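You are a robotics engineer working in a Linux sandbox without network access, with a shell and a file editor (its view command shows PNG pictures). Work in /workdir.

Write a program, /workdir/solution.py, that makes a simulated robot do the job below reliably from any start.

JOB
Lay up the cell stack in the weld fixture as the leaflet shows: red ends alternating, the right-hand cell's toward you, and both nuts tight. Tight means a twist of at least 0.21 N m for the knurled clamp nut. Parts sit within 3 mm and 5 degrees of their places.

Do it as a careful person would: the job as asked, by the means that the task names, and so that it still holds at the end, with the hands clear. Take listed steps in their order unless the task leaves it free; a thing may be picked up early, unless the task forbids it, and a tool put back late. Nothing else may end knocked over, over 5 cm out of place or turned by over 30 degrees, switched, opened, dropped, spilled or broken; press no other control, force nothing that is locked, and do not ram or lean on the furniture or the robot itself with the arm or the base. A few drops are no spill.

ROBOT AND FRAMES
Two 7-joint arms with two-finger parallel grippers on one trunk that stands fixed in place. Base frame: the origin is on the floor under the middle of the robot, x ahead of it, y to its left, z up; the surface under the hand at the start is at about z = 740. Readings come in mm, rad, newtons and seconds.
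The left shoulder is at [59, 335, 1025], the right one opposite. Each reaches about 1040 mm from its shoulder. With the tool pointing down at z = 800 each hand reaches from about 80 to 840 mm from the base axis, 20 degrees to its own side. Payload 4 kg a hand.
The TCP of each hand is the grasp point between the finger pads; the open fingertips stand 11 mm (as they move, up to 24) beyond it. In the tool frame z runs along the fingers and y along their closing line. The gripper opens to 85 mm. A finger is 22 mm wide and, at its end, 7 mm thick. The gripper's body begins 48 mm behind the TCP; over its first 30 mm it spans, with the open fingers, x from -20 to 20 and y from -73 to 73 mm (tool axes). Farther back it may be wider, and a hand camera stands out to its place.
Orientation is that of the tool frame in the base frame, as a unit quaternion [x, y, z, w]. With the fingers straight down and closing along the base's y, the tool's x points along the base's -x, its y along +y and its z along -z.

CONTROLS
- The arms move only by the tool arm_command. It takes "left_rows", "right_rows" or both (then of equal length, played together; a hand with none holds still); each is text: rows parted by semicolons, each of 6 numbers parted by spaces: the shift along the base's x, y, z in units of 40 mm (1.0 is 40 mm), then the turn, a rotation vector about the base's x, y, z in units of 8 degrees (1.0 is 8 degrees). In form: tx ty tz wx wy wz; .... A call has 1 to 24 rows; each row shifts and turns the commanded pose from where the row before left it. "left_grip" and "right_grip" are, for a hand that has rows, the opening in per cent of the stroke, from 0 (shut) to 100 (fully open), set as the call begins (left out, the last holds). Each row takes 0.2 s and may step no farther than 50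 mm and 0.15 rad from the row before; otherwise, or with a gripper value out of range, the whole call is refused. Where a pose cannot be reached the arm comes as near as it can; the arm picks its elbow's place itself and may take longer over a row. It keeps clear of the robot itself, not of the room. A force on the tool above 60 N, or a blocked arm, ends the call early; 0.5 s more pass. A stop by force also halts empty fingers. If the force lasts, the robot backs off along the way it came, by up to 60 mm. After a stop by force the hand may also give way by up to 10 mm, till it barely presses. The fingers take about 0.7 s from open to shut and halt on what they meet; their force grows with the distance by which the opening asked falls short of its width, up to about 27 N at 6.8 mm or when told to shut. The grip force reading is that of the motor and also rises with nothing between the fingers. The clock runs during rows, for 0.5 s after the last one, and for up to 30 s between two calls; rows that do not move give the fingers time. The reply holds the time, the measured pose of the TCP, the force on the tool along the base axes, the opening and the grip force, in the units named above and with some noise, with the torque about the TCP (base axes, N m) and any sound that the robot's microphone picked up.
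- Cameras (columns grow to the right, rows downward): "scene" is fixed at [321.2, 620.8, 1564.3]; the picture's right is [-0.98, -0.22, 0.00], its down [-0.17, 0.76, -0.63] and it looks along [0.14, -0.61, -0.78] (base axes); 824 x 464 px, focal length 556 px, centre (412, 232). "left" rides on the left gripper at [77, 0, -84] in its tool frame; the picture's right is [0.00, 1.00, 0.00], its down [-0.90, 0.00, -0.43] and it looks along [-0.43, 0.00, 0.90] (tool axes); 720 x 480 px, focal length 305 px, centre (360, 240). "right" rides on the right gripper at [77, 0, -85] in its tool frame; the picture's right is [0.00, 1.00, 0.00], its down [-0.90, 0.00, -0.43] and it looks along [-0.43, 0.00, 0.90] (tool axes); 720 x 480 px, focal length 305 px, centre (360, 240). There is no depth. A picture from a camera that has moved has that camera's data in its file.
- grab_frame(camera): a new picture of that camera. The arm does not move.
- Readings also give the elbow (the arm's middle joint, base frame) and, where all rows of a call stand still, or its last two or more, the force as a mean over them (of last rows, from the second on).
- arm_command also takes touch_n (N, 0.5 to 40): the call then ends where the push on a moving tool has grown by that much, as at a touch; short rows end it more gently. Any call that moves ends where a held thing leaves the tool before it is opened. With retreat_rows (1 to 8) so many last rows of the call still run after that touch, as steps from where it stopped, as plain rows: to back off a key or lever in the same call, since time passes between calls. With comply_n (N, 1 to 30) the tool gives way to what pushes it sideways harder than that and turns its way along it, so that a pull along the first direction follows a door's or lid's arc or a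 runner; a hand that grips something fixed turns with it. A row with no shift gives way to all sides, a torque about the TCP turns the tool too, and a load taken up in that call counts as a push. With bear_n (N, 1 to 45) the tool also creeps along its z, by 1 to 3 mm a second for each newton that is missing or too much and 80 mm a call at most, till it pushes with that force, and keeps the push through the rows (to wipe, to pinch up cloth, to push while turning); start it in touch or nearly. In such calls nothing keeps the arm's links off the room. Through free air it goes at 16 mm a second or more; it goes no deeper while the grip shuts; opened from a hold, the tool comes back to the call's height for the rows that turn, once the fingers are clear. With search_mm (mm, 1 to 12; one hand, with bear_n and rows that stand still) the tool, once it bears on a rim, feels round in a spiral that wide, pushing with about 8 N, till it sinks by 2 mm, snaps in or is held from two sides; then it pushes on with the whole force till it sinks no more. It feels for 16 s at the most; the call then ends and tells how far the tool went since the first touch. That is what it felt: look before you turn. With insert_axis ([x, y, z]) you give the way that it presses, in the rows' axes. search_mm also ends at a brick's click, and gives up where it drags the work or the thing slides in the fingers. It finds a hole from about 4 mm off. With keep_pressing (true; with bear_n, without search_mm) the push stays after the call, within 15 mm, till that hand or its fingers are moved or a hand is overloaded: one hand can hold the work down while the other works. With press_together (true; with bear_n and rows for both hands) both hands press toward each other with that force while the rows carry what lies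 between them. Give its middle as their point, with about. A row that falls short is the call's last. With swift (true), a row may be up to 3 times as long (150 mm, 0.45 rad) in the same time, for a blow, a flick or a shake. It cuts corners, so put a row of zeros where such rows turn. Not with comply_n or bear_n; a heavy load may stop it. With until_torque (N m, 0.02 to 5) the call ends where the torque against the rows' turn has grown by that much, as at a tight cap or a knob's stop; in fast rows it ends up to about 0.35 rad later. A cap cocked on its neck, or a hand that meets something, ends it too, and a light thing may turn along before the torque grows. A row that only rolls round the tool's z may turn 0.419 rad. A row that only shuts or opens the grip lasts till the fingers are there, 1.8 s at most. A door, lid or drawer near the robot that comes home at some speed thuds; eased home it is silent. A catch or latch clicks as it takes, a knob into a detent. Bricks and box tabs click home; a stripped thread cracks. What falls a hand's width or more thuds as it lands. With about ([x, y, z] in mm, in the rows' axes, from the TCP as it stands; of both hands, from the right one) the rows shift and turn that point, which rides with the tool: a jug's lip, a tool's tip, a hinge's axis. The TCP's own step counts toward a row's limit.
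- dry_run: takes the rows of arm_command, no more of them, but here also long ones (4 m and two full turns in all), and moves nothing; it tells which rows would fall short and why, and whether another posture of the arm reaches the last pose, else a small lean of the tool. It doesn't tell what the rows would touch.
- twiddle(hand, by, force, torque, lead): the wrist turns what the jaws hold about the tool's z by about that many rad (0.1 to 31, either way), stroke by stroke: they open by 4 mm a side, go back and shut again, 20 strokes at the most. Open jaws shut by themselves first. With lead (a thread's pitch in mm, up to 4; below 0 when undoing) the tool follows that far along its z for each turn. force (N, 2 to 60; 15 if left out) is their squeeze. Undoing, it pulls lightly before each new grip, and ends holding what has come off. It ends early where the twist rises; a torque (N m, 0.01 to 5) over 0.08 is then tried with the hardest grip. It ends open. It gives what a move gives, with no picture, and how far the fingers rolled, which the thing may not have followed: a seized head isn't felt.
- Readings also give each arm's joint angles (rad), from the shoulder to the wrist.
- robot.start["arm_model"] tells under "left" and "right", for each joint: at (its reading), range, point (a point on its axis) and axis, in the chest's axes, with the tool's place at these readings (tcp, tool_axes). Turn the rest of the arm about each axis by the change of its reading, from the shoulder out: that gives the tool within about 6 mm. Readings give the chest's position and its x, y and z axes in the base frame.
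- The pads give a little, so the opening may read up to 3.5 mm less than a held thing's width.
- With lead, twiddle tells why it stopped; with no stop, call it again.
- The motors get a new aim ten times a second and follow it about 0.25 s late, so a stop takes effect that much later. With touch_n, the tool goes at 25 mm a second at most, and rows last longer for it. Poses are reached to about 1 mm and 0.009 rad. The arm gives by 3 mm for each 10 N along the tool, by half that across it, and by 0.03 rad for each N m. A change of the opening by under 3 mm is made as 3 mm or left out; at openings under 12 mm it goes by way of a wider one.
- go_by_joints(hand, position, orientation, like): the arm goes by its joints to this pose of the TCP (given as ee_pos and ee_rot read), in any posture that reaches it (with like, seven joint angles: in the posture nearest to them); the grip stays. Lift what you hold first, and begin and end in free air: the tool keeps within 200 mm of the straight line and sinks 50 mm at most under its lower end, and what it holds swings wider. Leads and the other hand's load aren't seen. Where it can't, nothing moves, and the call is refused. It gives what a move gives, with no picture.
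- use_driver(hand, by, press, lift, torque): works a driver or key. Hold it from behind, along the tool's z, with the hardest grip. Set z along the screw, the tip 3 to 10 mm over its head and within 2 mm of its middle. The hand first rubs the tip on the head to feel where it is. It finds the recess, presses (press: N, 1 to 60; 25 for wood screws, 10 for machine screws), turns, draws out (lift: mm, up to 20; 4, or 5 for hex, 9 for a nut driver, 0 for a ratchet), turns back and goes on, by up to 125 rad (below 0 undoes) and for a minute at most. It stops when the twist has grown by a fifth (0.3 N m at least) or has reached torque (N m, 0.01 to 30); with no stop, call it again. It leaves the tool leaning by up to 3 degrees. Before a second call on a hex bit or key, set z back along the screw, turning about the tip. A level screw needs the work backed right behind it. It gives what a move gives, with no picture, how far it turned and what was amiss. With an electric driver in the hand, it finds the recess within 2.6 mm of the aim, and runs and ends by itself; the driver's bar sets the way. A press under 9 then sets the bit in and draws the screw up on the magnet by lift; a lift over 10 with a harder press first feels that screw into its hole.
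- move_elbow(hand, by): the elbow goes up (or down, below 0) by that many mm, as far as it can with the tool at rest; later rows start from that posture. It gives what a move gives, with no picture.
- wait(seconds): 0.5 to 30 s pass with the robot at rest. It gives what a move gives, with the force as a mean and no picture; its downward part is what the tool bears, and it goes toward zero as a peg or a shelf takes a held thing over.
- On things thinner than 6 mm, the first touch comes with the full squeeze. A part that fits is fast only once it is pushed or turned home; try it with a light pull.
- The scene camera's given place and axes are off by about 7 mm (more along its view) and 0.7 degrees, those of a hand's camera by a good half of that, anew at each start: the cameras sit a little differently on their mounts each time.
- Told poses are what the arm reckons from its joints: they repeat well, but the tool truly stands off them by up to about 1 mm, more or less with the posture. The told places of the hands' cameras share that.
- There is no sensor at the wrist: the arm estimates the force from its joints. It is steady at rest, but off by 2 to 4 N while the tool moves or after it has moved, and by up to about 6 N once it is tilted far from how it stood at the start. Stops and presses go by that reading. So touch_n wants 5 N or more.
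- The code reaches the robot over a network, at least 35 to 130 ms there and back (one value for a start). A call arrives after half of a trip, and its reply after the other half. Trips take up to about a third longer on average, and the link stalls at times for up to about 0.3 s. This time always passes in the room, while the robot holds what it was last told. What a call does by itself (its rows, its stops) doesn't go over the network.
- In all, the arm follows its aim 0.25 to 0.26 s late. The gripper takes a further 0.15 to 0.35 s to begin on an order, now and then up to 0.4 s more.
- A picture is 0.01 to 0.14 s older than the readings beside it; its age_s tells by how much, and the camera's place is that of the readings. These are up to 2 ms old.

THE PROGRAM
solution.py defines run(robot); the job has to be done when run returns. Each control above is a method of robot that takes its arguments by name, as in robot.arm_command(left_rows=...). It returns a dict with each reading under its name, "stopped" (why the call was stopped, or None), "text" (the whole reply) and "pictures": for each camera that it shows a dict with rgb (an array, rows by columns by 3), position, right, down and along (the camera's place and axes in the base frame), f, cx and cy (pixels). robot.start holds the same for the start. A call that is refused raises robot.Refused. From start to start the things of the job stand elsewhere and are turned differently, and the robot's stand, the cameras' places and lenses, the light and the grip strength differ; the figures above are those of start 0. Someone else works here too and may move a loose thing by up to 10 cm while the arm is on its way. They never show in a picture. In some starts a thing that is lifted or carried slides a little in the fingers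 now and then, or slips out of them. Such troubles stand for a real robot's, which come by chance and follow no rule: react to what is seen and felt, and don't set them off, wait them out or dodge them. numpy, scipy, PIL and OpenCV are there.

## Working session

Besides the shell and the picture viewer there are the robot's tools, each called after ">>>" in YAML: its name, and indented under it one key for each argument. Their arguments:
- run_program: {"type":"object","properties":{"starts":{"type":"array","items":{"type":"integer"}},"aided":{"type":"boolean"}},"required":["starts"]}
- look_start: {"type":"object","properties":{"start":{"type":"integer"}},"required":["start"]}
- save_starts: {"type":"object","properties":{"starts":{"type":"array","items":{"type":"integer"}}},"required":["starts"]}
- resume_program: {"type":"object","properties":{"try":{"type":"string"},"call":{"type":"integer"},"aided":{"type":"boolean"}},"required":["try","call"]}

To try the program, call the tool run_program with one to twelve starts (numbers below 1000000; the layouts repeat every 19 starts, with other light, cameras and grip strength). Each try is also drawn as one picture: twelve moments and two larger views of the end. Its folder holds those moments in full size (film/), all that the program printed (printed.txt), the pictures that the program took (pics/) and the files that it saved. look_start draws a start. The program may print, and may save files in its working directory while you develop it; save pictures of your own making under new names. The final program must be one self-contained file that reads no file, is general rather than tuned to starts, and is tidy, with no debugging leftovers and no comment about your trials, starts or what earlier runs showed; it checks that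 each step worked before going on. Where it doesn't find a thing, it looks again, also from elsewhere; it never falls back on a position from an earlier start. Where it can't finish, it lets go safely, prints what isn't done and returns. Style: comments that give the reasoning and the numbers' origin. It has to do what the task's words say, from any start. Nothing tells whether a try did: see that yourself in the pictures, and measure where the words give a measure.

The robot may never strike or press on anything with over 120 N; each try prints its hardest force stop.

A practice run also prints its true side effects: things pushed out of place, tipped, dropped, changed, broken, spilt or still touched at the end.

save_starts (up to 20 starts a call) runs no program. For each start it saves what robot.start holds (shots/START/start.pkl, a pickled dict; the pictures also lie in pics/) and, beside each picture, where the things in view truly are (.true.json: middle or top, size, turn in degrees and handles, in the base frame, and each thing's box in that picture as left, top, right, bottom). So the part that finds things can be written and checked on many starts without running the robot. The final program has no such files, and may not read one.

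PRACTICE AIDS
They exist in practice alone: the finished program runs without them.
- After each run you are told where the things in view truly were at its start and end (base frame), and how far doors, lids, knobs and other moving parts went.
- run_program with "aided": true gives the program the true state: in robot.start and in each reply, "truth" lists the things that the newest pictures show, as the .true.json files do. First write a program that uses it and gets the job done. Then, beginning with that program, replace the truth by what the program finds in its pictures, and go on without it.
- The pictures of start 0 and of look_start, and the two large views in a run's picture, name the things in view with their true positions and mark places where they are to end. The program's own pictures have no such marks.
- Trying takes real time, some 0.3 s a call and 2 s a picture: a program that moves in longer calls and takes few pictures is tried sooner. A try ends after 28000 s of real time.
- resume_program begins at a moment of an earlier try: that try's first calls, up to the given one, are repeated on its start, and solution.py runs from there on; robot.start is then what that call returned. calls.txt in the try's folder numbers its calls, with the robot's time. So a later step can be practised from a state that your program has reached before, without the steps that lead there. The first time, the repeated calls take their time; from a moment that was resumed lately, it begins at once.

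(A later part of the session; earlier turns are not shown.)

```bash
cd /workdir/dev; wc -l p[0-9]*.py
```

```text
    72 p10_core.py
   201 p20_shape.py
   257 p30_kinds.py
   147 p40_view.py
   186 p50_hand.py
   247 p60_bench.py
   107 p65_fallen.py
   357 p70_plan.py
   370 p80_job.py
    78 p90_dbg.py
  2022 total
```

```bash
cd /workdir/dev; cat p10*.py p20*.py
```

```text
import contextlib
import copy
import functools
import itertools
import math

import cv2
import numpy as np
from scipy.spatial.transform import Rotation

X, Y, Z = np.eye(3)


# ---------------------------------------------------------------- poses (4 x 4, mm)

def pose(at=(0, 0, 0), yaw=0.0, pitch=0.0, roll=0.0):
    """A pose from a place and angles in degrees about z, then the new y, then the new x."""
    T = np.eye(4)
    T[:3, :3] = Rotation.from_euler('ZYX', [yaw, pitch, roll], degrees=True).as_matrix()
    T[:3, 3] = at
    return T


def nudge(six):
    """A small pose from a shift (mm) and a rotation vector (degrees)."""
    T = np.eye(4)
    T[:3, :3] = cv2.Rodrigues(np.radians(np.array(six[3:6], float)))[0]
    T[:3, 3] = six[:3]
    return T


def inv(T):
    out = np.eye(4)
    out[:3, :3] = T[:3, :3].T
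    out[:3, 3] = -T[:3, :3].T @ T[:3, 3]
    return out


def carry(T, points):
    return np.asarray(points, float) @ T[:3, :3].T + T[:3, 3]


def shifted(T, by):
    """The pose moved along the base axes."""
    out = T.copy()
    out[:3, 3] += by
    return out


def turn_of(T):
    """The rotation vector of a pose, in degrees."""
    return Rotation.from_matrix(T[:3, :3]).as_rotvec(degrees=True)


def yaw_of(T):
    return math.degrees(math.atan2(-T[0, 1], T[1, 1]))


def tilt_of(T):
    return math.degrees(math.acos(np.clip(T[2, 2], -1, 1)))


def wrap(angle, period=360.0):
    return (angle + period / 2) % period - period / 2


def norm(v):
    return float(np.linalg.norm(v))


def unit(v):
    return np.asarray(v, float) / norm(v)


# ---------------------------------------------------------------- shapes and edge fitting

class Shape:
    """The edges of a thing that show in pictures, and the solids that hide things behind it."""

    def __init__(self, step=3.0):
        self.step = step
        self.bevel = 0.2                    # how far (mm) an edge may seem to be off, as it is rounded
        self.rows = np.zeros((0, 4, 3))     # point, tangent, normals of the two faces
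        self.lines = np.zeros(0, int)       # the number of the edge that each row is on
        self.boxes = []                     # (low corner, high corner)
        self.rods = []                      # upright: (x, y, radius, z0, z1, outline shows)

    def _add(self, points, tangents, face_a, face_b):
        parts = np.broadcast_arrays(points, tangents, face_a, face_b)
        self.lines = np.r_[self.lines, np.full(len(points), len(self.rows))]
        self.rows = np.concatenate([self.rows, np.stack(parts, 1)])

    def edge(self, a, b, face_a, face_b):
        a, b = np.array(a, float), np.array(b, float)
        count = max(3, round(norm(b - a) / self.step))
        along = (np.arange(count)[:, None] + 1) / (count + 1)
        self._add(a + along * (b - a), unit(b - a), face_a, face_b)

    def frame(self, x, y, z, half_x, half_y, face=Z):
        """The outline of a level rectangle that is seen from one side only."""
        for s in (-1, 1):
            self.edge((x - half_x, y + s * half_y, z), (x + half_x, y + s * half_y, z), face, face)
            self.edge((x + s * half_x, y - half_y, z), (x + s * half_x, y + half_y, z), face, face)

    def ring(self, x, y, z, radius, face=Z):
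        a = np.linspace(0, 2 * np.pi, max(12, round(6.3 * radius / self.step)), endpoint=False)
        out = np.stack([np.cos(a), np.sin(a), 0 * a], 1)
        for arc in np.array_split(out, 4):
            self._add(np.array([x, y, z]) + radius * arc, np.cross(Z, arc), face, face)

    def solid(self, low, high):
        self.boxes.append((np.minimum(low, high).astype(float), np.maximum(low, high).astype(float)))

    def block(self, low, high):
        """A solid box with its twelve edges."""
        self.solid(low, high)
        ends, axes = np.array(self.boxes[-1]), np.eye(3)
        for i, j, k in ((0, 1, 2), (1, 2, 0), (2, 0, 1)):
            for sj, sk in itertools.product((0, 1), repeat=2):
                a, b = ends.copy()
                a[j] = b[j] = ends[sj, j]
                a[k] = b[k] = ends[sk, k]
                self.edge(a, b, axes[j] * (2 * sj - 1), axes[k] * (2 * sk - 1))

    def rod(self, x, y, radius, z0, z1, outline=True):
        self.rods.append((x, y, radius, z0, z1, outline))

    def facing(self, eye):
        """Points, tangents and numbers of the edges that face an eye, all in the shape's frame."""
        points, tangents, face_a, face_b = self.rows.transpose(1, 0, 2)
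        to_eye = eye - points
        keep = ((to_eye * face_a).sum(1) > 0) | ((to_eye * face_b).sum(1) > 0)
        points, tangents, lines = [points[keep]], [tangents[keep]], [self.lines[keep]]
        for x, y, radius, z0, z1, outline in self.rods:
            far = math.hypot(eye[0] - x, eye[1] - y)
            if outline and far > 2 * radius:
                z = np.arange(z0 + 2, z1 - 1, self.step)
                for side in (-1, 1):
                    a = math.atan2(eye[1] - y, eye[0] - x) + side * math.acos(radius / far)
                    points.append(np.c_[x + radius * math.cos(a) + 0 * z, y + radius * math.sin(a) + 0 * z, z])
                    tangents.append(np.tile(Z, (len(z), 1)))
                    lines.append(np.full(len(z), len(self.rows) + len(lines)))
        return np.concatenate(points), np.concatenate(tangents), np.concatenate(lines)

    def meets(self, eye, ray, grow):
        """After how many of its lengths each ray from the eye meets the solids, grown by so many mm."""
        ray = np.where(np.abs(ray) < 1e-9, 1e-9, ray)
        spans = []
        for low, high in self.boxes:
            a, b = (low - grow - eye) / ray, (high + grow - eye) / ray
            spans.append((np.minimum(a, b).max(1), np.maximum(a, b).min(1)))
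        for x, y, radius, z0, z1, _ in self.rods:
            off, flat = eye[:2] - (x, y), (ray[:, :2] ** 2).sum(1)
            mid = -(ray[:, :2] @ off) / flat
            half = np.sqrt(np.maximum(mid ** 2 - (off @ off - (radius + grow) ** 2) / flat, 0))
            a, b = (z0 - grow - eye[2]) / ray[:, 2], (z1 + grow - eye[2]) / ray[:, 2]
            spans.append((np.maximum(mid - half, np.minimum(a, b)), np.minimum(mid + half, np.maximum(a, b))))
        return np.min([np.where(np.maximum(start, 0) < end, start, np.inf) for start, end in spans], 0)

    def hides(self, eye, points, grow):
        """Which points lie behind the solids, seen from the eye."""
        ray = points - eye
        return self.meets(eye, ray, grow) < 1 - (1.0 + 2 * max(grow, 0)) / np.linalg.norm(ray, axis=1)


def solids(placed):
    """The solids of some (shape, pose) pairs as boxes: middles, axes (as rows), half sizes."""
    boxes = [(T, np.array(low), np.array(high)) for shape, T in placed for low, high in shape.boxes
             + [((x - r, y - r, z0), (x + r, y + r, z1)) for x, y, r, z0, z1, _ in shape.rods]]
    return (np.array([carry(T, (low + high) / 2) for T, low, high in boxes]),
            np.array([T[:3, :3].T for T, _, _ in boxes]),
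            np.array([(high - low) / 2 for _, low, high in boxes]))


def moved(boxes, T):
    return carry(T, boxes[0]), boxes[1] @ T[:3, :3].T, boxes[2]


def bounds(boxes):
    """The low and high corners of the upright box round each of the boxes."""
    half = (np.abs(boxes[1]) * boxes[2][..., None]).sum(1)
    return boxes[0] - half, boxes[0] + half


def gap(a, b, enough=40.0):
    """The least distance between two sets of boxes (below 0: they overlap), by the 15 axes
    along which a pair of boxes can be apart. It may come out short, never long."""
    (low_a, high_a), (low_b, high_b) = bounds(a), bounds(b)
    i, j = np.nonzero(np.maximum(low_a[:, None] - high_b, low_b - high_a[:, None]).max(2) < enough)
    across = np.cross(a[1][i, :, None], b[1][j, None]).reshape(-1, 9, 3)
    axes = np.concatenate([a[1][i], b[1][j], across / (np.linalg.norm(across, axis=2, keepdims=True) + 1e-9)], 1)
    apart = np.abs(axes @ (b[0][j] - a[0][i])[..., None])[..., 0]
    for boxes, k in ((a, i), (b, j)):
        apart -= (np.abs(axes @ boxes[1][k].transpose(0, 2, 1)) * boxes[2][k, None]).sum(2)
    return apart.max(1).min(initial=enough)


class Edges:
    """The edges in one picture that may belong to a shape: the three strongest steps of
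    colour on a short line across each of its visible edge points."""

    def __init__(self, view, shape, T, reach, others=()):
        eye = view.camera[:3, 3]
        local_eye = carry(inv(T), eye)
        points, tangents, lines = shape.facing(local_eye)
        world = carry(T, points)
        keep = view.shows(world, 3) & ~shape.hides(local_eye, points, -0.3)
        for other, where in others:
            back = inv(where)
            keep[keep] = ~other.hides(carry(back, eye), carry(back, world[keep]), 0.8)
        world, self.points = world[keep], points[keep]
        # The points of one edge share an error: 0.3 px of blur, and that of its bevel.
        shared = 0.3 ** 2 + (shape.bevel * view.f / np.linalg.norm(world - eye, axis=1)) ** 2
        self.weights = 1 / (0.7 ** 2 + shared * np.bincount(lines[keep])[lines[keep]])
        start = view.project(world)
        along = view.project(world + 0.5 * tangents[keep] @ T[:3, :3].T) - start
        along /= np.maximum(np.linalg.norm(along, axis=1, keepdims=True), 1e-9)
        self.normals = along[:, ::-1] * (1, -1)
        self.found = self.strength = np.zeros((0, 3))
        if not len(start):
            return
        # Half-pixel steps across the edge, averaged over 3 px along it against the grain.
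        across = np.arange(-reach - 1.5, reach + 1.6, 0.5)
        line = start[:, None] + across[:, None] * self.normals[:, None]
        profile = sum(view.sample(line + s * along[:, None]) for s in (-1.2, 0, 1.2)) / 3
        slope = np.linalg.norm(profile[:, 2:] - profile[:, :-2], axis=2)
        left, mid, right = slope[:, :-2], slope[:, 1:-1], slope[:, 2:]
        peaks = np.where((mid >= left) & (mid > right), mid, 0)
        place = across[2:-2] + 0.25 * (left - right) / np.minimum(left - 2 * mid + right, -1e-6)
        best = np.argsort(-peaks, axis=1)[:, :3]
        peaks = np.take_along_axis(peaks, best, 1)
        # A sharpened picture rings beside each edge, so weak steps next to strong ones count little.
        self.strength = peaks ** 2 / (peaks ** 2 + 8 ** 2 + (0.4 * peaks[:, :1]) ** 2)
        self.found = np.take_along_axis(place, best, 1) + (start * self.normals).sum(1)[:, None]

    def across(self, view, T):
        return (view.project(carry(T, self.points)) * self.normals).sum(1)

    def met(self, view, T):
        """How well each edge point lies on a step in the picture, from 0 to 1."""
        miss = self.found - self.across(view, T)[:, None]
        return (self.strength * np.exp(-0.5 * (miss / 0.8) ** 2)).max(1, initial=0)


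def fit(scene, spread, reaches, start=None):
    """Finds the numbers x for which scene(x), a list of (view, shape, pose, what may hide it),
    lies on the pictures' edges. spread tells how far each number may be from 0, and reaches how
    many pixels are searched in each round. Gives x and, for each entry, how well each of its
    visible edge points is met (0 to 1)."""
    spread = np.array(spread, float)
    x = np.zeros(len(spread)) if start is None else np.array(start, float)
    for reach in reaches:
        edges = [Edges(view, shape, T, reach, others) for view, shape, T, others in scene(x)]

        def across(numbers):
            return np.concatenate([e.across(view, T) for e, (view, _, T, _) in zip(edges, scene(numbers))])

        found = np.concatenate([e.found for e in edges])
        strength = np.concatenate([e.strength for e in edges])
        weights = np.concatenate([e.weights for e in edges])
        base = across(x)
        slopes = np.stack([(across(x + d) - base) / 0.01 for d in 0.01 * np.eye(len(x))], 1)
        step = np.zeros(len(x))
        # Each point is drawn to the steps near it; "near" narrows as the fit closes in.
        for width in np.geomspace(0.6 * reach, max(0.6, 0.2 * reach), 8):
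            miss = found - (base + slopes @ step)[:, None]
            like = strength * np.exp(-0.5 * (miss / width) ** 2)
            share = like / (like.sum(1, keepdims=True) + 0.15)
            weight, pull = share.sum(1) * weights, (share * miss).sum(1) * weights
            step += np.linalg.solve(slopes.T @ (slopes * weight[:, None]) + np.diag(spread ** -2),
                                    slopes.T @ pull - (x + step) / spread ** 2)
        x = x + step
    return x, [e.met(view, T) for e, (view, _, T, _) in zip(edges, scene(x))]
```

```bash
cd /workdir/dev; cat p30*.py
```

```text
# ---------------------------------------------------------------- the things of the job
# Sizes in mm, measured by fitting these shapes to close pictures. Each thing's frame is under
# the middle of its foot; in the finished stack its axes are the fixture's (x away from the
# robot, y to the left), or those turned by half a turn.

class Kind(Shape):
    """A sort of thing: its shape, and the patches of colour by which it is first spotted."""

    def __init__(self, name, count, height, period, step, colours):
        super().__init__(step)
        self.name, self.count, self.height, self.colours = name, count, height, colours
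        self.period = period        # the turn (degrees) after which it looks the same; 0: round
        self.mass = 0.0             # kg, where it matters
        self.patches = []           # (colour, points); the search starts from the very first point
        self.skin = []              # (colour, point, normal) on all sides, to find it when it has fallen

    def paint(self, colour, xs, ys, z):
        self.patches.append((colour, np.array([(x, y, z) for x in xs for y in ys], float)))
        if colour in self.colours:
            self.skin += [(colour, point, Z) for point in self.patches[-1][1]]

    def paint_ring(self, colour, half_x, half_y, z):
        a = np.radians(np.arange(15, 360, 30))
        self.patches.append((colour, np.c_[half_x * np.cos(a), half_y * np.sin(a), z + 0 * a]))

    def coat(self, colour, low, high, faces):
        """Skin along the rims of some of a box's faces, which are given by their normals."""
        low, high = np.array(low, float), np.array(high, float)
        for face in faces:
            lines = [[(a, b)[int(n > 0)]] if n else np.linspace(a + 2, b - 2, 2 + int((b - a) / 22))
                     for a, b, n in zip(low, high, face)]
            self.skin += [(colour, point, face) for point in np.array(list(itertools.product(*lines)))
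                          if (np.minimum(point - low, high - point) < 2.1).sum() > 1]

    def coat_rod(self, colour, radius, z0, z1):
        for out in (pose(yaw=yaw)[:3, 0] for yaw in range(0, 360, 36)):
            self.skin += [(colour, radius * out + z * Z, out) for z in (z0 + 2, z1 - 2)]
            self.skin += [(colour, (radius - 2) * out + z * Z, face) for z, face in ((z0, -Z), (z1, Z))]


PITCH = 30.33           # of the cells and the separators' slots
PLATE_Y = 63.4          # the pressure plates' slots
STUD_Y = 96.0
TERMINAL_X = 55.0
FLOOR, COMB_TOP, STUD_TOP = 14.0, 62.0, 128.0


def make_fixture():
    kind = Kind('weld fixture', 1, STUD_TOP, 180, 3.0, ('slate', 'cream', 'pale'))
    kind.frame(0, 0, 12.2, 96.9, 116.9)
    kind.solid((-96.9, -116.9, 0), (96.9, 116.9, 12.2))
    for a in (-1, 1):
        # The combs' walls are upright to 58.3; above that their teeth are chamfered.
        kind.solid((a * 74.8, -80, 0), (a * 92, 80, 58.3))
        kind.solid((a * 77.3, -78, 58.3), (a * 89.5, 78, COMB_TOP))
        kind.edge((a * 92, -80, 58.3), (a * 92, 80, 58.3), a * X, a * X)
        kind.edge((a * 92, -80, FLOOR), (a * 92, 80, FLOOR), a * X, a * X)
        for b in (-1, 1):
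            kind.ring(a * 86, b * 106, 14.35, 3.7)
            kind.edge((a * 74.8, b * 80, 58.3), (a * 92, b * 80, 58.3), Z, b * Y)
            kind.edge((a * 92, b * 80, FLOOR), (a * 92, b * 80, 58.3), a * X, b * Y)
            for tooth in ((2, PITCH - 2), (PITCH + 2, 59), (68, 80)):
                for z in (FLOOR, 58.3):
                    kind.edge(*[(a * 74.8, b * y, z) for y in tooth], -a * X, -a * X)
                for y in tooth:
                    kind.edge((a * 74.8, b * y, FLOOR), (a * 74.8, b * y, 58.3), -a * X, -a * X)
        kind.rod(0, a * STUD_Y, 7, FLOOR, 104)
        kind.rod(0, a * STUD_Y, 4, 104, STUD_TOP)
        kind.ring(0, a * STUD_Y, 104, 7)
        kind.ring(0, a * STUD_Y, STUD_TOP, 3.3)
    for a in (-1, 1):
        kind.paint('cream', (a * 84,), (15, -15, 45, -45, 74, -74), COMB_TOP)
        kind.paint('slate', (-75, -55, -35, 35, 55, 75), (a * 109,), FLOOR)
        kind.paint('no slate', (-70, -45, 45, 70), (a * 124,), FLOOR)
    kind.paint('slate', (-30, 0, 30), (-50, 0, 50), FLOOR)
    return kind


def make_leaflet():
    """An A3 tent card, 424 wide, that leans back by 30 degrees from its foot line."""
    kind = Kind('leaflet', 1, 260, 360, 6.0, ('grey', 'dark', 'blue', 'red', 'yellow', 'metal'))
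    for z in range(0, 260, 20):
        kind.solid((0.577 * z, -215, z), (200, 215, z + 20))
    return kind


RACK_FLOOR = 5.0


def make_rack(name, half_x, half_y, height, slots):
    """Two rows of teeth on a base. slots: for each its y, its half width and the kind it takes."""
    kind = Kind(name, 1, height, 180, 3.0, ('dark',))
    kind.slots = slots
    kind.frame(0, 0, RACK_FLOOR, half_x, half_y)
    kind.solid((-half_x, -half_y, 0), (half_x, half_y, RACK_FLOOR))
    walls = [-half_y] + [y + a * half for y, half, _ in slots for a in (-1, 1)] + [half_y]
    for a, y0, y1 in ((a, *tooth) for a in (-1, 1) for tooth in zip(walls[::2], walls[1::2])):
        kind.block((a * 37.3, y0, RACK_FLOOR), (a * 52.8, y1, height))
        kind.solid((a * 39, y0 + 1.5, height), (a * 51, y1 - 1.5, height + 2.7))        # the chamfered top
    return kind


def make_sheet(name, count, thickness, height, colour, face_colour):
    kind = Kind(name, count, height, 180, 2.0, (face_colour,))
    kind.bevel = 0.5
    kind.block((-80, -thickness / 2, 0), (80, thickness / 2, height))
    kind.coat(face_colour, *kind.boxes[0], (Y, -Y))
    # Only the top edge spans the whole length when it is seen from above.
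    for a in (-1, 1):
        kind.paint(colour, (a * 73, a * 77), (0,), height)
        kind.paint('no ' + colour, (a * 85, a * 90), (0,), height)
    kind.paint(colour, np.arange(-60, 61, 20), (0,), height)
    return kind


def make_cell():
    """Its x points to the red end."""
    kind = Kind('cell', 4, 91, 360, 2.0, ('blue', 'pale', 'red', 'dark'))
    kind.mass = 0.72
    kind.block((-73.8, -13, 0), (73.8, 13, 91))
    kind.coat('blue', *kind.boxes[0], (X, -X, Y, -Y, -Z))
    kind.frame(0, 0, 91.6, 10.2, 5.1)                   # the vent
    for a, colour in ((1, 'red'), (-1, 'dark')):
        kind.frame(a * TERMINAL_X, 0, 94.2, 10, 8.6)
        kind.solid((a * 45, -8.6, 91), (a * 65, 8.6, 94.2))
        kind.edge((a * 24.15, -12, 91), (a * 24.15, 12, 91), Z, Z)
        kind.paint(colour, (a * 28, a * 40.5, a * 69.5), (-8, 8), 91)
        kind.paint('pale', (a * 51, a * 59), (-4, 4), 94.2)
    kind.paint('pale', (-19, -8, 8, 19), (-8, 0, 8), 91)
    return kind


def make_carrier():
    kind = Kind('busbar carrier', 1, 25, 360, 2.5, ('dark', 'red'))
    kind.coat('dark', (-74, -66, 0), (74, 66, 8), (Z, -Z))
    kind.coat('dark', (-14.7, -110, 0), (14.7, 110, 8), (Z, -Z))
    kind.solid((-74, -66, 0), (74, 66, 8))
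    kind.solid((-14.7, -110, 0), (14.7, 110, 8))
    kind.solid((-11, -50, 8), (11, 50, 22.7))
    kind.solid((-9.1, -50, 22.7), (9.1, 50, 24.6))
    kind.frame(0, 0, 24.6, 9.1, 50)
    kind.frame(-30.5, -46.2, 8, 8.7, 12.15)             # the red label
    kind.frame(-TERMINAL_X, 0, 8, 13.15, 27.15)
    kind.paint('red', (-36, -25), (-54.5, -38), 8)
    kind.paint('dark', (-4, 4), (-40, -15, 15, 40), 25)
    kind.paint('dark', (-28, 32), (-25, 0, 25), 8)
    for a in (-1, 1):
        kind.edge((a * 74, -66, 8), (a * 74, 66, 8), Z, Z)
        kind.edge((-14.7, a * 110, 8), (14.7, a * 110, 8), Z, Z)
        kind.ring(0, a * STUD_Y, 8, 4.55)
        for b in (-1, 1):
            kind.edge((b * 14.7, a * 66, 8), (b * 74, a * 66, 8), Z, Z)
            kind.edge((b * 14.7, a * 66, 8), (b * 14.7, a * 110, 8), Z, Z)
        kind.frame(TERMINAL_X, a * PITCH, 8, 13.15, 27.15)
        kind.frame(-TERMINAL_X, a * 1.5 * PITCH, 8, 13.15, 11.7)
        kind.paint('dark', (-10, 10), (a * 78, a * 104), 8)
        kind.paint('bench', (a * TERMINAL_X,), (-45, -15, 15, 45), 4)
    return kind


def make_nut():
    kind = Kind('clamp nut', 2, 15.5, 0, 1.5, ('brass',))
    for z, face in ((15, Z), (0.5, -Z)):
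        kind.ring(0, 0, z, 14.65, face)
        kind.ring(0, 0, z, 4.4, face)
    kind.rod(0, 0, 14.5, 0, 15)
    kind.coat_rod('brass', 14, 0, 15)
    kind.paint_ring('brass', 10, 10, 15)
    kind.paint_ring('no brass', 25, 25, 10)
    kind.paint_ring('bench', 27, 27, 8)
    return kind


def make_lug(name, colour):
    kind = Kind(name, 1, 22.2, 180, 1.2, (colour, 'metal'))
    kind.frame(0, 0, 2, 12, 10.5)
    kind.frame(0, 0, 0, 12, 10.5, -Z)
    kind.solid((-12, -10.5, 0), (12, 10.5, 2))
    kind.coat('metal', *kind.boxes[0], (-Z,))
    kind.rod(0, 0, 7.75, 2, 20.3)
    kind.coat_rod(colour, 7.5, 3, 20.3)
    kind.ring(0, 0, 20.3, 7.75)
    kind.ring(0, 0, 22.2, 4)
    kind.paint_ring(colour, 6.2, 6.2, 19)
    kind.paint('metal', (0,), (0,), 22.2)
    kind.paint('metal', (-9.5, 9.5), (-8, 8), 2)
    kind.paint_ring('bench', 24, 24, 6)
    return kind


def make_bridge():
    kind = Kind('bridge busbar', 3, 20, 180, 1.5, ('orange', 'metal'))
    kind.frame(0, 0, 2.5, 12, 26)
    kind.frame(0, 0, 0, 12, 26, -Z)
    kind.solid((-12, -26, 0), (12, 26, 2.4))
    kind.coat('metal', *kind.boxes[0], (-Z,))
    kind.block((-12, -7.9, 2.5), (12, 7.9, 17.8))
    kind.coat('orange', *kind.boxes[1], (X, -X, Y, -Y))
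    kind.paint('orange', (0, -8, 8), (0, -4, 4), 19)
    for a in (-1, 1):
        kind.paint('metal', (-8, 0, 8), (a * 17, a * 23), 2.5)
    kind.paint_ring('bench', 24, 38, 5)
    return kind


FIXTURE, LEAFLET = make_fixture(), make_leaflet()
SEPARATOR = make_sheet('separator', 3, 3, 80, 'yellow', 'yellow')
PLATE = make_sheet('pressure plate', 2, 7.6, 83.5, 'pale', 'grey')
CELL, CARRIER, NUT, BRIDGE = make_cell(), make_carrier(), make_nut(), make_bridge()
RED_LUG, BLACK_LUG = make_lug('red pole lug', 'red'), make_lug('black pole lug', 'dark')
SHEETS, LUGS, BUSBARS = (SEPARATOR, PLATE), (RED_LUG, BLACK_LUG), (BRIDGE, RED_LUG, BLACK_LUG)
PARTS = (CELL, CARRIER, SEPARATOR, PLATE, BRIDGE, NUT, RED_LUG, BLACK_LUG)      # large ones first
RACKS = (make_rack('sheet rack', 75, 100, 30, [(y, 5, PLATE) if abs(y) == 80 else (y, 2.3, SEPARATOR) for y in range(-80, 81, 40)]),
         make_rack('cell rack', 80, 116, 21, [(y, 14.25, CELL) for y in range(-87, 88, 58)]))


def fingertip(width):
    """How far the fingertips stand beyond the TCP: the fingers swing on links 57 mm long."""
    return math.sqrt(57.15 ** 2 - (36.6 - (85 - width) / 2) ** 2) - 32.9


def make_fingers(width):
    """The fingers and their links at an opening, in the tool frame."""
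    shape, tip, half = Shape(2.0), fingertip(width), width / 2
    shape.solid((-20, -40, -90), (20, 40, -52))
    for a in (-1, 1):
        for half_x, y0, y1, z0, z1 in ((11, half, half + 7.5, tip - 7, tip),
                                       (11, half, half + 12, tip - 41, tip - 7),
                                       (13.5, half, half + 21, tip - 46, tip - 41),
                                       (13.5, half, half + 31, tip - 62, tip - 46),
                                       (18, half / 2, 62 + width / 7, -100, tip - 58)):
            shape.solid((-half_x, a * y0, z0), (half_x, a * y1, z1))
    return shape


@functools.lru_cache(64)
def make_gripper(width):
    """The fingers with the gripper's body, the camera and the wrist."""
    shape = make_fingers(width)
    shape.solid((-55, -45, -130), (45, 45, -80))
    shape.solid((60, -25, -125), (102, 25, -80))
    shape.solid((-55, -55, -310), (88, 55, -125))
    return shape


def make_open_pads():
    """The edges of the open fingers that show their place to the hand's own camera."""
    shape = Shape(1.0)
    for a in (-1, 1):
        shape.edge((-11, a * 42.55, -24), (-11, a * 42.55, 8), -a * Y, -a * Y)
        shape.edge((-8, a * 42.55, 11), (8, a * 42.55, 11), -a * Y, -a * Y)
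        shape.edge((11, a * 43.9, -26.5), (11, a * 48.8, -26.5), X, X)
        for y in (43.9, 48.8):
            shape.edge((11, a * y, -26.5), (11, a * y, 7), X, X)
    return shape
```

```bash
cd /workdir/dev; cat p40*.py p50*.py
```

```text
# ---------------------------------------------------------------- pictures

BENCH_Z = 740.0

# The hand camera in the tool frame, as the task gives it.
MOUNT = pose((76.85, 0, -84.55), pitch=-25.48) @ pose(yaw=90)

# Ranges of log(red / green), log(blue / green) and log(brightest / 128), taken from samples
# of each material in pictures whose light is evened out on the green bench mat.
COLOURS = {'bench': ((-0.45, -0.12), (-0.33, -0.04), (-0.8, 0.5)),
           'slate': ((-0.55, -0.05), (0.0, 0.45), (-0.8, 0.8)),
           'cream': ((-0.06, 0.2), (-0.3, 0.08), (0.05, 9)),
           'pale': ((-0.12, 0.18), (-0.2, 0.18), (-0.2, 9)),
           'grey': ((-0.19, 0.18), (-0.18, 0.22), (-0.6, 9)),
           'blue': ((-9, -0.35), (0.28, 9), (-9, 9)),
           'dark': ((-0.15, 0.25), (-0.2, 0.28), (-9, 0.0)),
           'red': ((0.35, 9), (-0.2, 9), (-9, 9)),
           'orange': ((0.28, 9), (-9, -0.3), (-9, 9)),
           'yellow': ((-0.1, 0.32), (-9, -0.25), (-9, 9)),
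           'brass': ((-0.08, 0.28), (-1.3, 0.0), (-0.4, 9)),
           'metal': ((-0.06, 0.85), (-1.3, 0.0), (-0.4, 9))}


class View:
    """One picture of a hand's camera."""

    def __init__(self, picture, width, errors):
        self.f = picture['f']
        self.centre = np.array([picture['cx'], picture['cy']]) - 0.5
        self.told = pose(picture['position'])
        axes = np.transpose([picture['right'], picture['down'], picture['along']])
        self.told[:3, :3] = Rotation.from_matrix(axes).as_matrix()
        self.correct(errors)
        self.image = cv2.GaussianBlur(np.asarray(picture['rgb'], np.float32), (0, 0), 0.7)
        self.size = np.array(self.image.shape[1::-1])
        self.maps = {}
        # The mat is the only green thing; scaling it to one value takes out exposure and cast.
        some = self.image[::4, ::4].reshape(-1, 3)
        mat = some[(some[:, 1] > 1.12 * some[:, 0]) & (some[:, 1] > 1.03 * some[:, 2]) & (some[:, 1] > 40)]
        if len(mat) > 200:
            self.image *= np.float32((100, 128, 108) / np.median(mat, 0))
        self.open = np.ones(self.image.shape[:2], np.uint8)
        for low, high in make_fingers(width).boxes:
            corners = self.project(carry(self.tool, list(itertools.product(*zip(low - 1, high + 1)))))
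            cv2.fillConvexPoly(self.open, cv2.convexHull(np.round(corners).astype(np.int32)), 0)

    def correct(self, errors):
        """Takes in what the told figures are off by: the camera on its mount (6 numbers), the
        fingers (3) and the whole arm (3)."""
        told = shifted(self.told, errors[9:12])
        self.camera, self.tool = told @ nudge(errors[:6]), told @ inv(MOUNT) @ pose(errors[6:9])
        self.back = inv(self.camera)

    def project(self, points):
        seen = carry(self.back, points)
        return self.centre + self.f * seen[..., :2] / np.maximum(seen[..., 2:], 1)

    def rays(self, pixels):
        """For each pixel, the step along its line of sight that goes 1 mm deeper into the picture."""
        return np.c_[(pixels - self.centre) / self.f, np.ones(len(pixels))] @ self.camera[:3, :3].T

    def on_plane(self, pixels, z):
        """Where the rays through these pixels meet a level plane."""
        rays = self.rays(pixels)
        return self.camera[:3, 3] + rays * (z - self.camera[2, 3]) / np.minimum(rays[:, 2:], -1e-3)

    def read(self, image, pixels, margin=0):
        """An image's values at these pixels, 0 outside of it."""
        inside = ((pixels >= margin) & (pixels <= self.size - 1 - margin)).all(-1)
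        index = (np.where(inside[..., None], pixels, 0) + 0.5).astype(np.int32)
        return image[index[..., 1], index[..., 0]] * inside

    def shows(self, points, margin=0):
        """Which points are in the picture and not behind the fingers."""
        return self.read(self.open, self.project(points), margin) > 0

    def looks_down_on(self, points, degrees):
        """Which points are seen at no more than this angle from straight above."""
        ray = self.camera[:3, 3] - points
        return ray[..., 2] > np.linalg.norm(ray, axis=-1) * math.cos(math.radians(degrees))

    def sample(self, pixels):
        pixels = pixels.astype(np.float32)
        return cv2.remap(self.image, pixels[..., 0], pixels[..., 1], cv2.INTER_CUBIC,
                         borderMode=cv2.BORDER_REPLICATE)

    def colour(self, name):
        """How well each pixel beside the fingers fits a colour, from 0 to 255; 'no red' is the
        opposite of 'red'."""
        if not self.maps:
            red, green, blue = cv2.split(np.log(self.image + 4))
            tones = (red - green, blue - green, np.maximum(np.maximum(red, green), blue) - math.log(132))
            for key, ranges in COLOURS.items():
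                inside = [np.minimum(tone - low, high - tone) for tone, (low, high) in zip(tones, ranges)]
                self.maps[key] = np.uint8(255 * np.clip(0.5 + np.minimum.reduce(inside) / 0.08, 0, 1)) * self.open
        if name not in self.maps:
            self.maps[name] = (255 - self.maps[name[3:]]) * self.open
        return self.maps[name]


def colour_match(view, patches, places, turn):
    """How well the picture's colours fit a thing, turned by the pose `turn`, at each of these
    places: a product over its patches, in which one wrong patch leaves a quarter."""
    score = np.ones(len(places))
    for colour, points in patches:
        left = np.flatnonzero(score > 0.4)
        pixels = view.project(places[left, None] + points @ turn[:3, :3].T)
        shown = view.read(view.open, pixels)
        fitting = view.read(view.colour(colour), pixels).sum(1) / 255
        # A patch that is out of sight counts as doubtful, not as wrong.
        score[left] *= (0.004 + (fitting + 0.003) / (shown.sum(1) + 0.01)) ** 0.25
    return score


def colour_at(view, kind, T, alone=False):
    """The same at one pose; alone: whatever lies round the thing."""
    patches = [patch for patch in kind.patches if not (alone and patch[0].startswith(('no ', 'bench')))]
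    return colour_match(view, patches, T[None, :3, 3], T)[0]


def guesses(view, kind, z, yaws, most):
    """The likeliest upright poses of a thing with its foot at height z, by colour alone: each
    pixel of its first colour is taken for its first point, at each of the turns."""
    colour, anchor = kind.patches[0][0], kind.patches[0][1][0]
    radius = max(np.abs(points[:, :2]).max() for _, points in kind.patches)
    grain = 4.0 if kind.count == 1 and radius > 115 else 2.0
    rows, columns = np.nonzero(view.colour(colour) > 100)
    spots = view.on_plane(np.c_[columns, rows], z + anchor[2])
    spots = spots[view.looks_down_on(spots, 65 if grain > 2 else 52)]
    spots = spots[np.unique(np.round(spots[:, :2] / grain) @ (1, 1e4), return_index=True)[1]]
    places, scores = [], []
    for yaw in yaws:
        places.append(spots - carry(pose(yaw=yaw), anchor))
        scores.append(colour_match(view, kind.patches, places[-1], pose(yaw=yaw)))
    places, scores, turns = np.concatenate(places), np.concatenate(scores), np.repeat(yaws, len(spots))
    found = []
    while len(found) < most and scores.max(initial=0) > 0.45:
        best = scores.argmax()
        off, turn = np.linalg.norm(places - places[best], axis=1), wrap(turns - turns[best], kind.period or 360)
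        # Colours fit over a range of poses; its middle is the best guess.
        weight = np.exp((scores - scores[best]) / 0.02) * (off < 6 * grain) * (np.abs(turn) < 40)
        weight /= weight.sum()
        found.append((scores[best], pose(weight @ places, turns[best] + weight @ turn)))
        scores[off < 8 * grain] = 0
    return found


# ---------------------------------------------------------------- the arms

class Trouble(Exception):
    """A step did not work out as it should."""


DOWN = pose(pitch=180)
UPPER_ARM, FOREARM, WRIST = 421.0, 314.0, 309.5     # shoulder, elbow, wrist, TCP (from arm_model)
ARM = UPPER_ARM + FOREARM - 15                      # the elbow is never quite straight
OPEN = 85.0
CLEAR_Z = BENCH_Z + 150     # 20 mm over the studs and the finished stack


def stance(numbers):
    """A tool pose from its place, its lean (a level rotation vector) and its turn, in degrees."""
    return nudge([*numbers[:5], 0]) @ pose(yaw=numbers[5]) @ DOWN


class Hand:
    """One arm. Its aim is kept in the frame of its own camera's pictures, so that what is seen
    can be commanded directly, whatever the told poses are off by."""

    def __init__(self, robot, side):
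        self.robot, self.side = robot, side
        self.sign = 1 if side == 'left' else -1
        self.shoulder = np.array([59, 335 * self.sign, 1025.0])
        # The last joint's range lies nearly all on one side of the start's turn, mirrored.
        self.mid_yaw = 140.0 * self.sign
        self.errors = np.zeros(12)          # see View.correct
        self.told_error = np.zeros(3)
        self.far_x = math.inf               # it crosses the bench no farther out than this
        self.load = self.hold = None        # the thing it holds, and the tool's pose in that thing's frame
        self.held_width = 0.0
        self.note(robot.start)
        self.aim = self.tool

    def note(self, reply):
        self.reply = reply
        self.width = reply[self.side + '_width']
        self.force = np.array(reply[self.side + '_wrist_force'], float)

    @property
    def tool(self):
        """The measured pose of the TCP."""
        T = pose(self.reply[self.side + '_ee_pos'] + self.told_error)
        T[:3, :3] = Rotation.from_quat(self.reply[self.side + '_ee_rot']).as_matrix()
        return T

    def numbers(self, T):
        """The inverse of stance, with the turn counted within the last joint's range."""
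        axis = np.cross(-Z, T[:3, 2])
        lean = axis / max(norm(axis), 1e-9) * math.degrees(math.atan2(norm(axis), -T[2, 2]))
        yaw = yaw_of(nudge([0, 0, 0, *-lean]) @ T)
        return np.array([*T[:3, 3], *lean[:2], self.mid_yaw + wrap(yaw - self.mid_yaw)])

    def slack(self, T, mass=0.0):
        """By how many mm a tool pose is within the arm's length and, with a load of so many kg,
        within its strength: the shoulder stalls at a moment of about 3500 kg mm, toward which the
        arm's own 4.2 kg count at the wrist (three quarters) and at the TCP."""
        tool = T[:3, 3] - self.shoulder
        wrist = tool - WRIST * T[:3, 2]
        moment = 3.13 * norm(wrist[:2]) + (1.04 + mass) * norm(tool[:2])
        return min(ARM - norm(wrist), (3400 - moment) / 4.2)

    def turn_left(self, T):
        """About how many degrees the last joint is from the nearer end of its range, with the
        elbow straight up. Its turn is that of the forearm as seen along the tool."""
        wrist = T[:3, 3] - WRIST * T[:3, 2] - self.shoulder
        way, far = unit(wrist), norm(wrist)
        along = (UPPER_ARM ** 2 - FOREARM ** 2 + far ** 2) / (2 * far)
        elbow = along * way + math.sqrt(max(UPPER_ARM ** 2 - along ** 2, 0)) * unit(Z - way * way[2])
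        x, y, _ = (wrist - elbow) @ T[:3, :3]
        return 167.5 - abs(wrap(self.sign * math.degrees(math.atan2(-y, -x)) - 167.5))

    def in_reach(self, T, about, mass=0.0, most=60):
        """The pose leant about a point, wrist toward the shoulder, till the arm is long enough."""
        axis = unit(np.cross(T[:3, 2], about - self.shoulder))
        for lean in range(most + 1):
            leant = nudge([*about, *axis * lean]) @ shifted(T, -about)
            if self.slack(leant, mass) >= 0:
                break
        return leant

    def aloft(self, T):
        """The pose over T at which the fingers and their load clear all that is on the bench."""
        bulk = solids([(make_gripper(round(self.width)), np.eye(4))] + ([(self.load.kind, inv(self.hold))] if self.load else []))
        for _ in range(3):
            T = shifted(T, max(0, CLEAR_Z - bounds(moved(bulk, T))[0][:, 2].min()) * Z)
            T = self.in_reach(T, T[:3, 3], self.load.kind.mass if self.load else 0)
        return T

    def path(self, goals, pace):
        """Poses, one for each row, from the aim through the goals. A leg starts and ends
        gently; a row is at most pace mm long, and turns by a fifth as many degrees."""
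        poses = [self.aim]
        for goal in goals:
            a, b = self.numbers(poses[-1]), self.numbers(goal)
            length = max(norm(b[:3] - a[:3]), 5 * norm(b[3:] - a[3:])) / pace
            count = math.ceil(length) + (2 if length > 1.3 else 1)
            steps = np.minimum(np.minimum(np.arange(count), np.arange(count)[::-1]) + 1, 2)
            poses += [stance(a + (b - a) * share) for share in np.cumsum(steps) / steps.sum()]
        return poses

    @staticmethod
    def rows(poses):
        return ';'.join(' '.join('%.6f' % n for n in (*(b[:3, 3] - a[:3, 3]) / 40, *turn_of(b @ inv(a)) / 8))
                        for a, b in zip(poses, poses[1:]))

    def command(self, poses, width=None, **options):
        """Plays the poses as rows. Tells whether they ran to their end."""
        if width is not None:
            options[self.side + '_grip'] = float(np.clip(100 * width / OPEN, 0, 100))
        for i in range(0, len(poses) - 1, 24):
            part = poses[i:i + 25]
            self.note(self.robot.arm_command(**{self.side + '_rows': self.rows(part)}, **options))
            self.aim = part[-1]
            if self.reply['stopped']:
                self.aim = self.tool
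            if self.load and self.lost_load():
                raise Trouble('the %s slipped out of the fingers' % self.load.kind.name)
            if self.reply['stopped']:
                return False
        return True

    def lost_load(self):
        return self.width < self.held_width - 2

    def follow(self, poses, width=None):
        """Goes through free air, and checks that it got there."""
        if not self.command(poses, width):
            raise Trouble('the %s arm was stopped: %s' % (self.side, self.reply['stopped']))
        miss = inv(self.aim) @ self.tool
        if norm(miss[:3, 3]) > 8 or norm(turn_of(miss)) > 3:
            self.aim = self.tool
            raise Trouble('the %s arm fell short of its aim' % self.side)

    def move(self, goal, pace=30.0, width=None):
        self.follow(self.path([goal], pace), width)

    def travel(self, goal, width=None):
        """Goes up, across and down to a pose; the fingers change their opening up there."""
        up, over = self.aloft(self.aim), self.aloft(goal)
        if norm(up - self.aim) > 1:
            self.move(up)
        way = [shifted(T, (self.far_x - T[0, 3]) * X) for T in (up, over) if T[0, 3] > self.far_x]
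        if norm(over[:2, 3] - up[:2, 3]) < 120:
            way = []
        self.follow([self.aim] + [self.aloft(T) for T in self.path([*way, over], 33.0)[1:]], width)
        if norm(over - goal) > 1:
            self.move(goal)

    def feel(self, goal, force=7.0, pace=4.0):
        """Goes slowly toward a pose, and tells whether it touched something on the way."""
        return not self.command(self.path([goal], pace), touch_n=force)

    def grip(self, width):
        self.command([self.aim] * 2, width)

    def unwind(self):
        """Rolls the last joint back to the middle of its range, where its turn can't be mistaken."""
        turn = self.sign * math.degrees(self.reply[self.side + '_joint angles'][6])
        self.follow([pose(self.aim[:3, 3], yaw) @ shifted(self.aim, -self.aim[:3, 3])
                     for yaw in np.linspace(0, turn, int(abs(turn) / 7) + 2)])

    def allows(self, goals):
        """Asks the robot whether its joints can follow a way through these poses."""
        poses = self.path(goals, 400.0)
        return 'fall short' not in self.robot.dry_run(**{self.side + '_rows': self.rows(poses[:25])})['text']

    def picture(self):
        view = View(self.robot.grab_frame(camera=self.side)['pictures'][self.side], self.width, self.errors)
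        self.told_error = self.told_error + view.tool[:3, 3] - self.tool[:3, 3]
        self.aim = view.tool
        if self.load:
            self.load.pose = view.tool @ inv(self.hold)
        return view

    def overlooking(self, target, height, yaw, lean=0.0):
        """A pose from which the camera, so many mm above a point, has it in the open part of its
        picture, between the fingers and the near edge."""
        T = pose(yaw=yaw) @ pose(pitch=-lean) @ DOWN
        sight = T[:3, :3] @ MOUNT[:3, :3] @ (0, -0.2, 1)
        T = shifted(T, target + sight * height / sight[2] - T[:3, :3] @ MOUNT[:3, 3])
        return self.aloft(self.in_reach(T, target))
```

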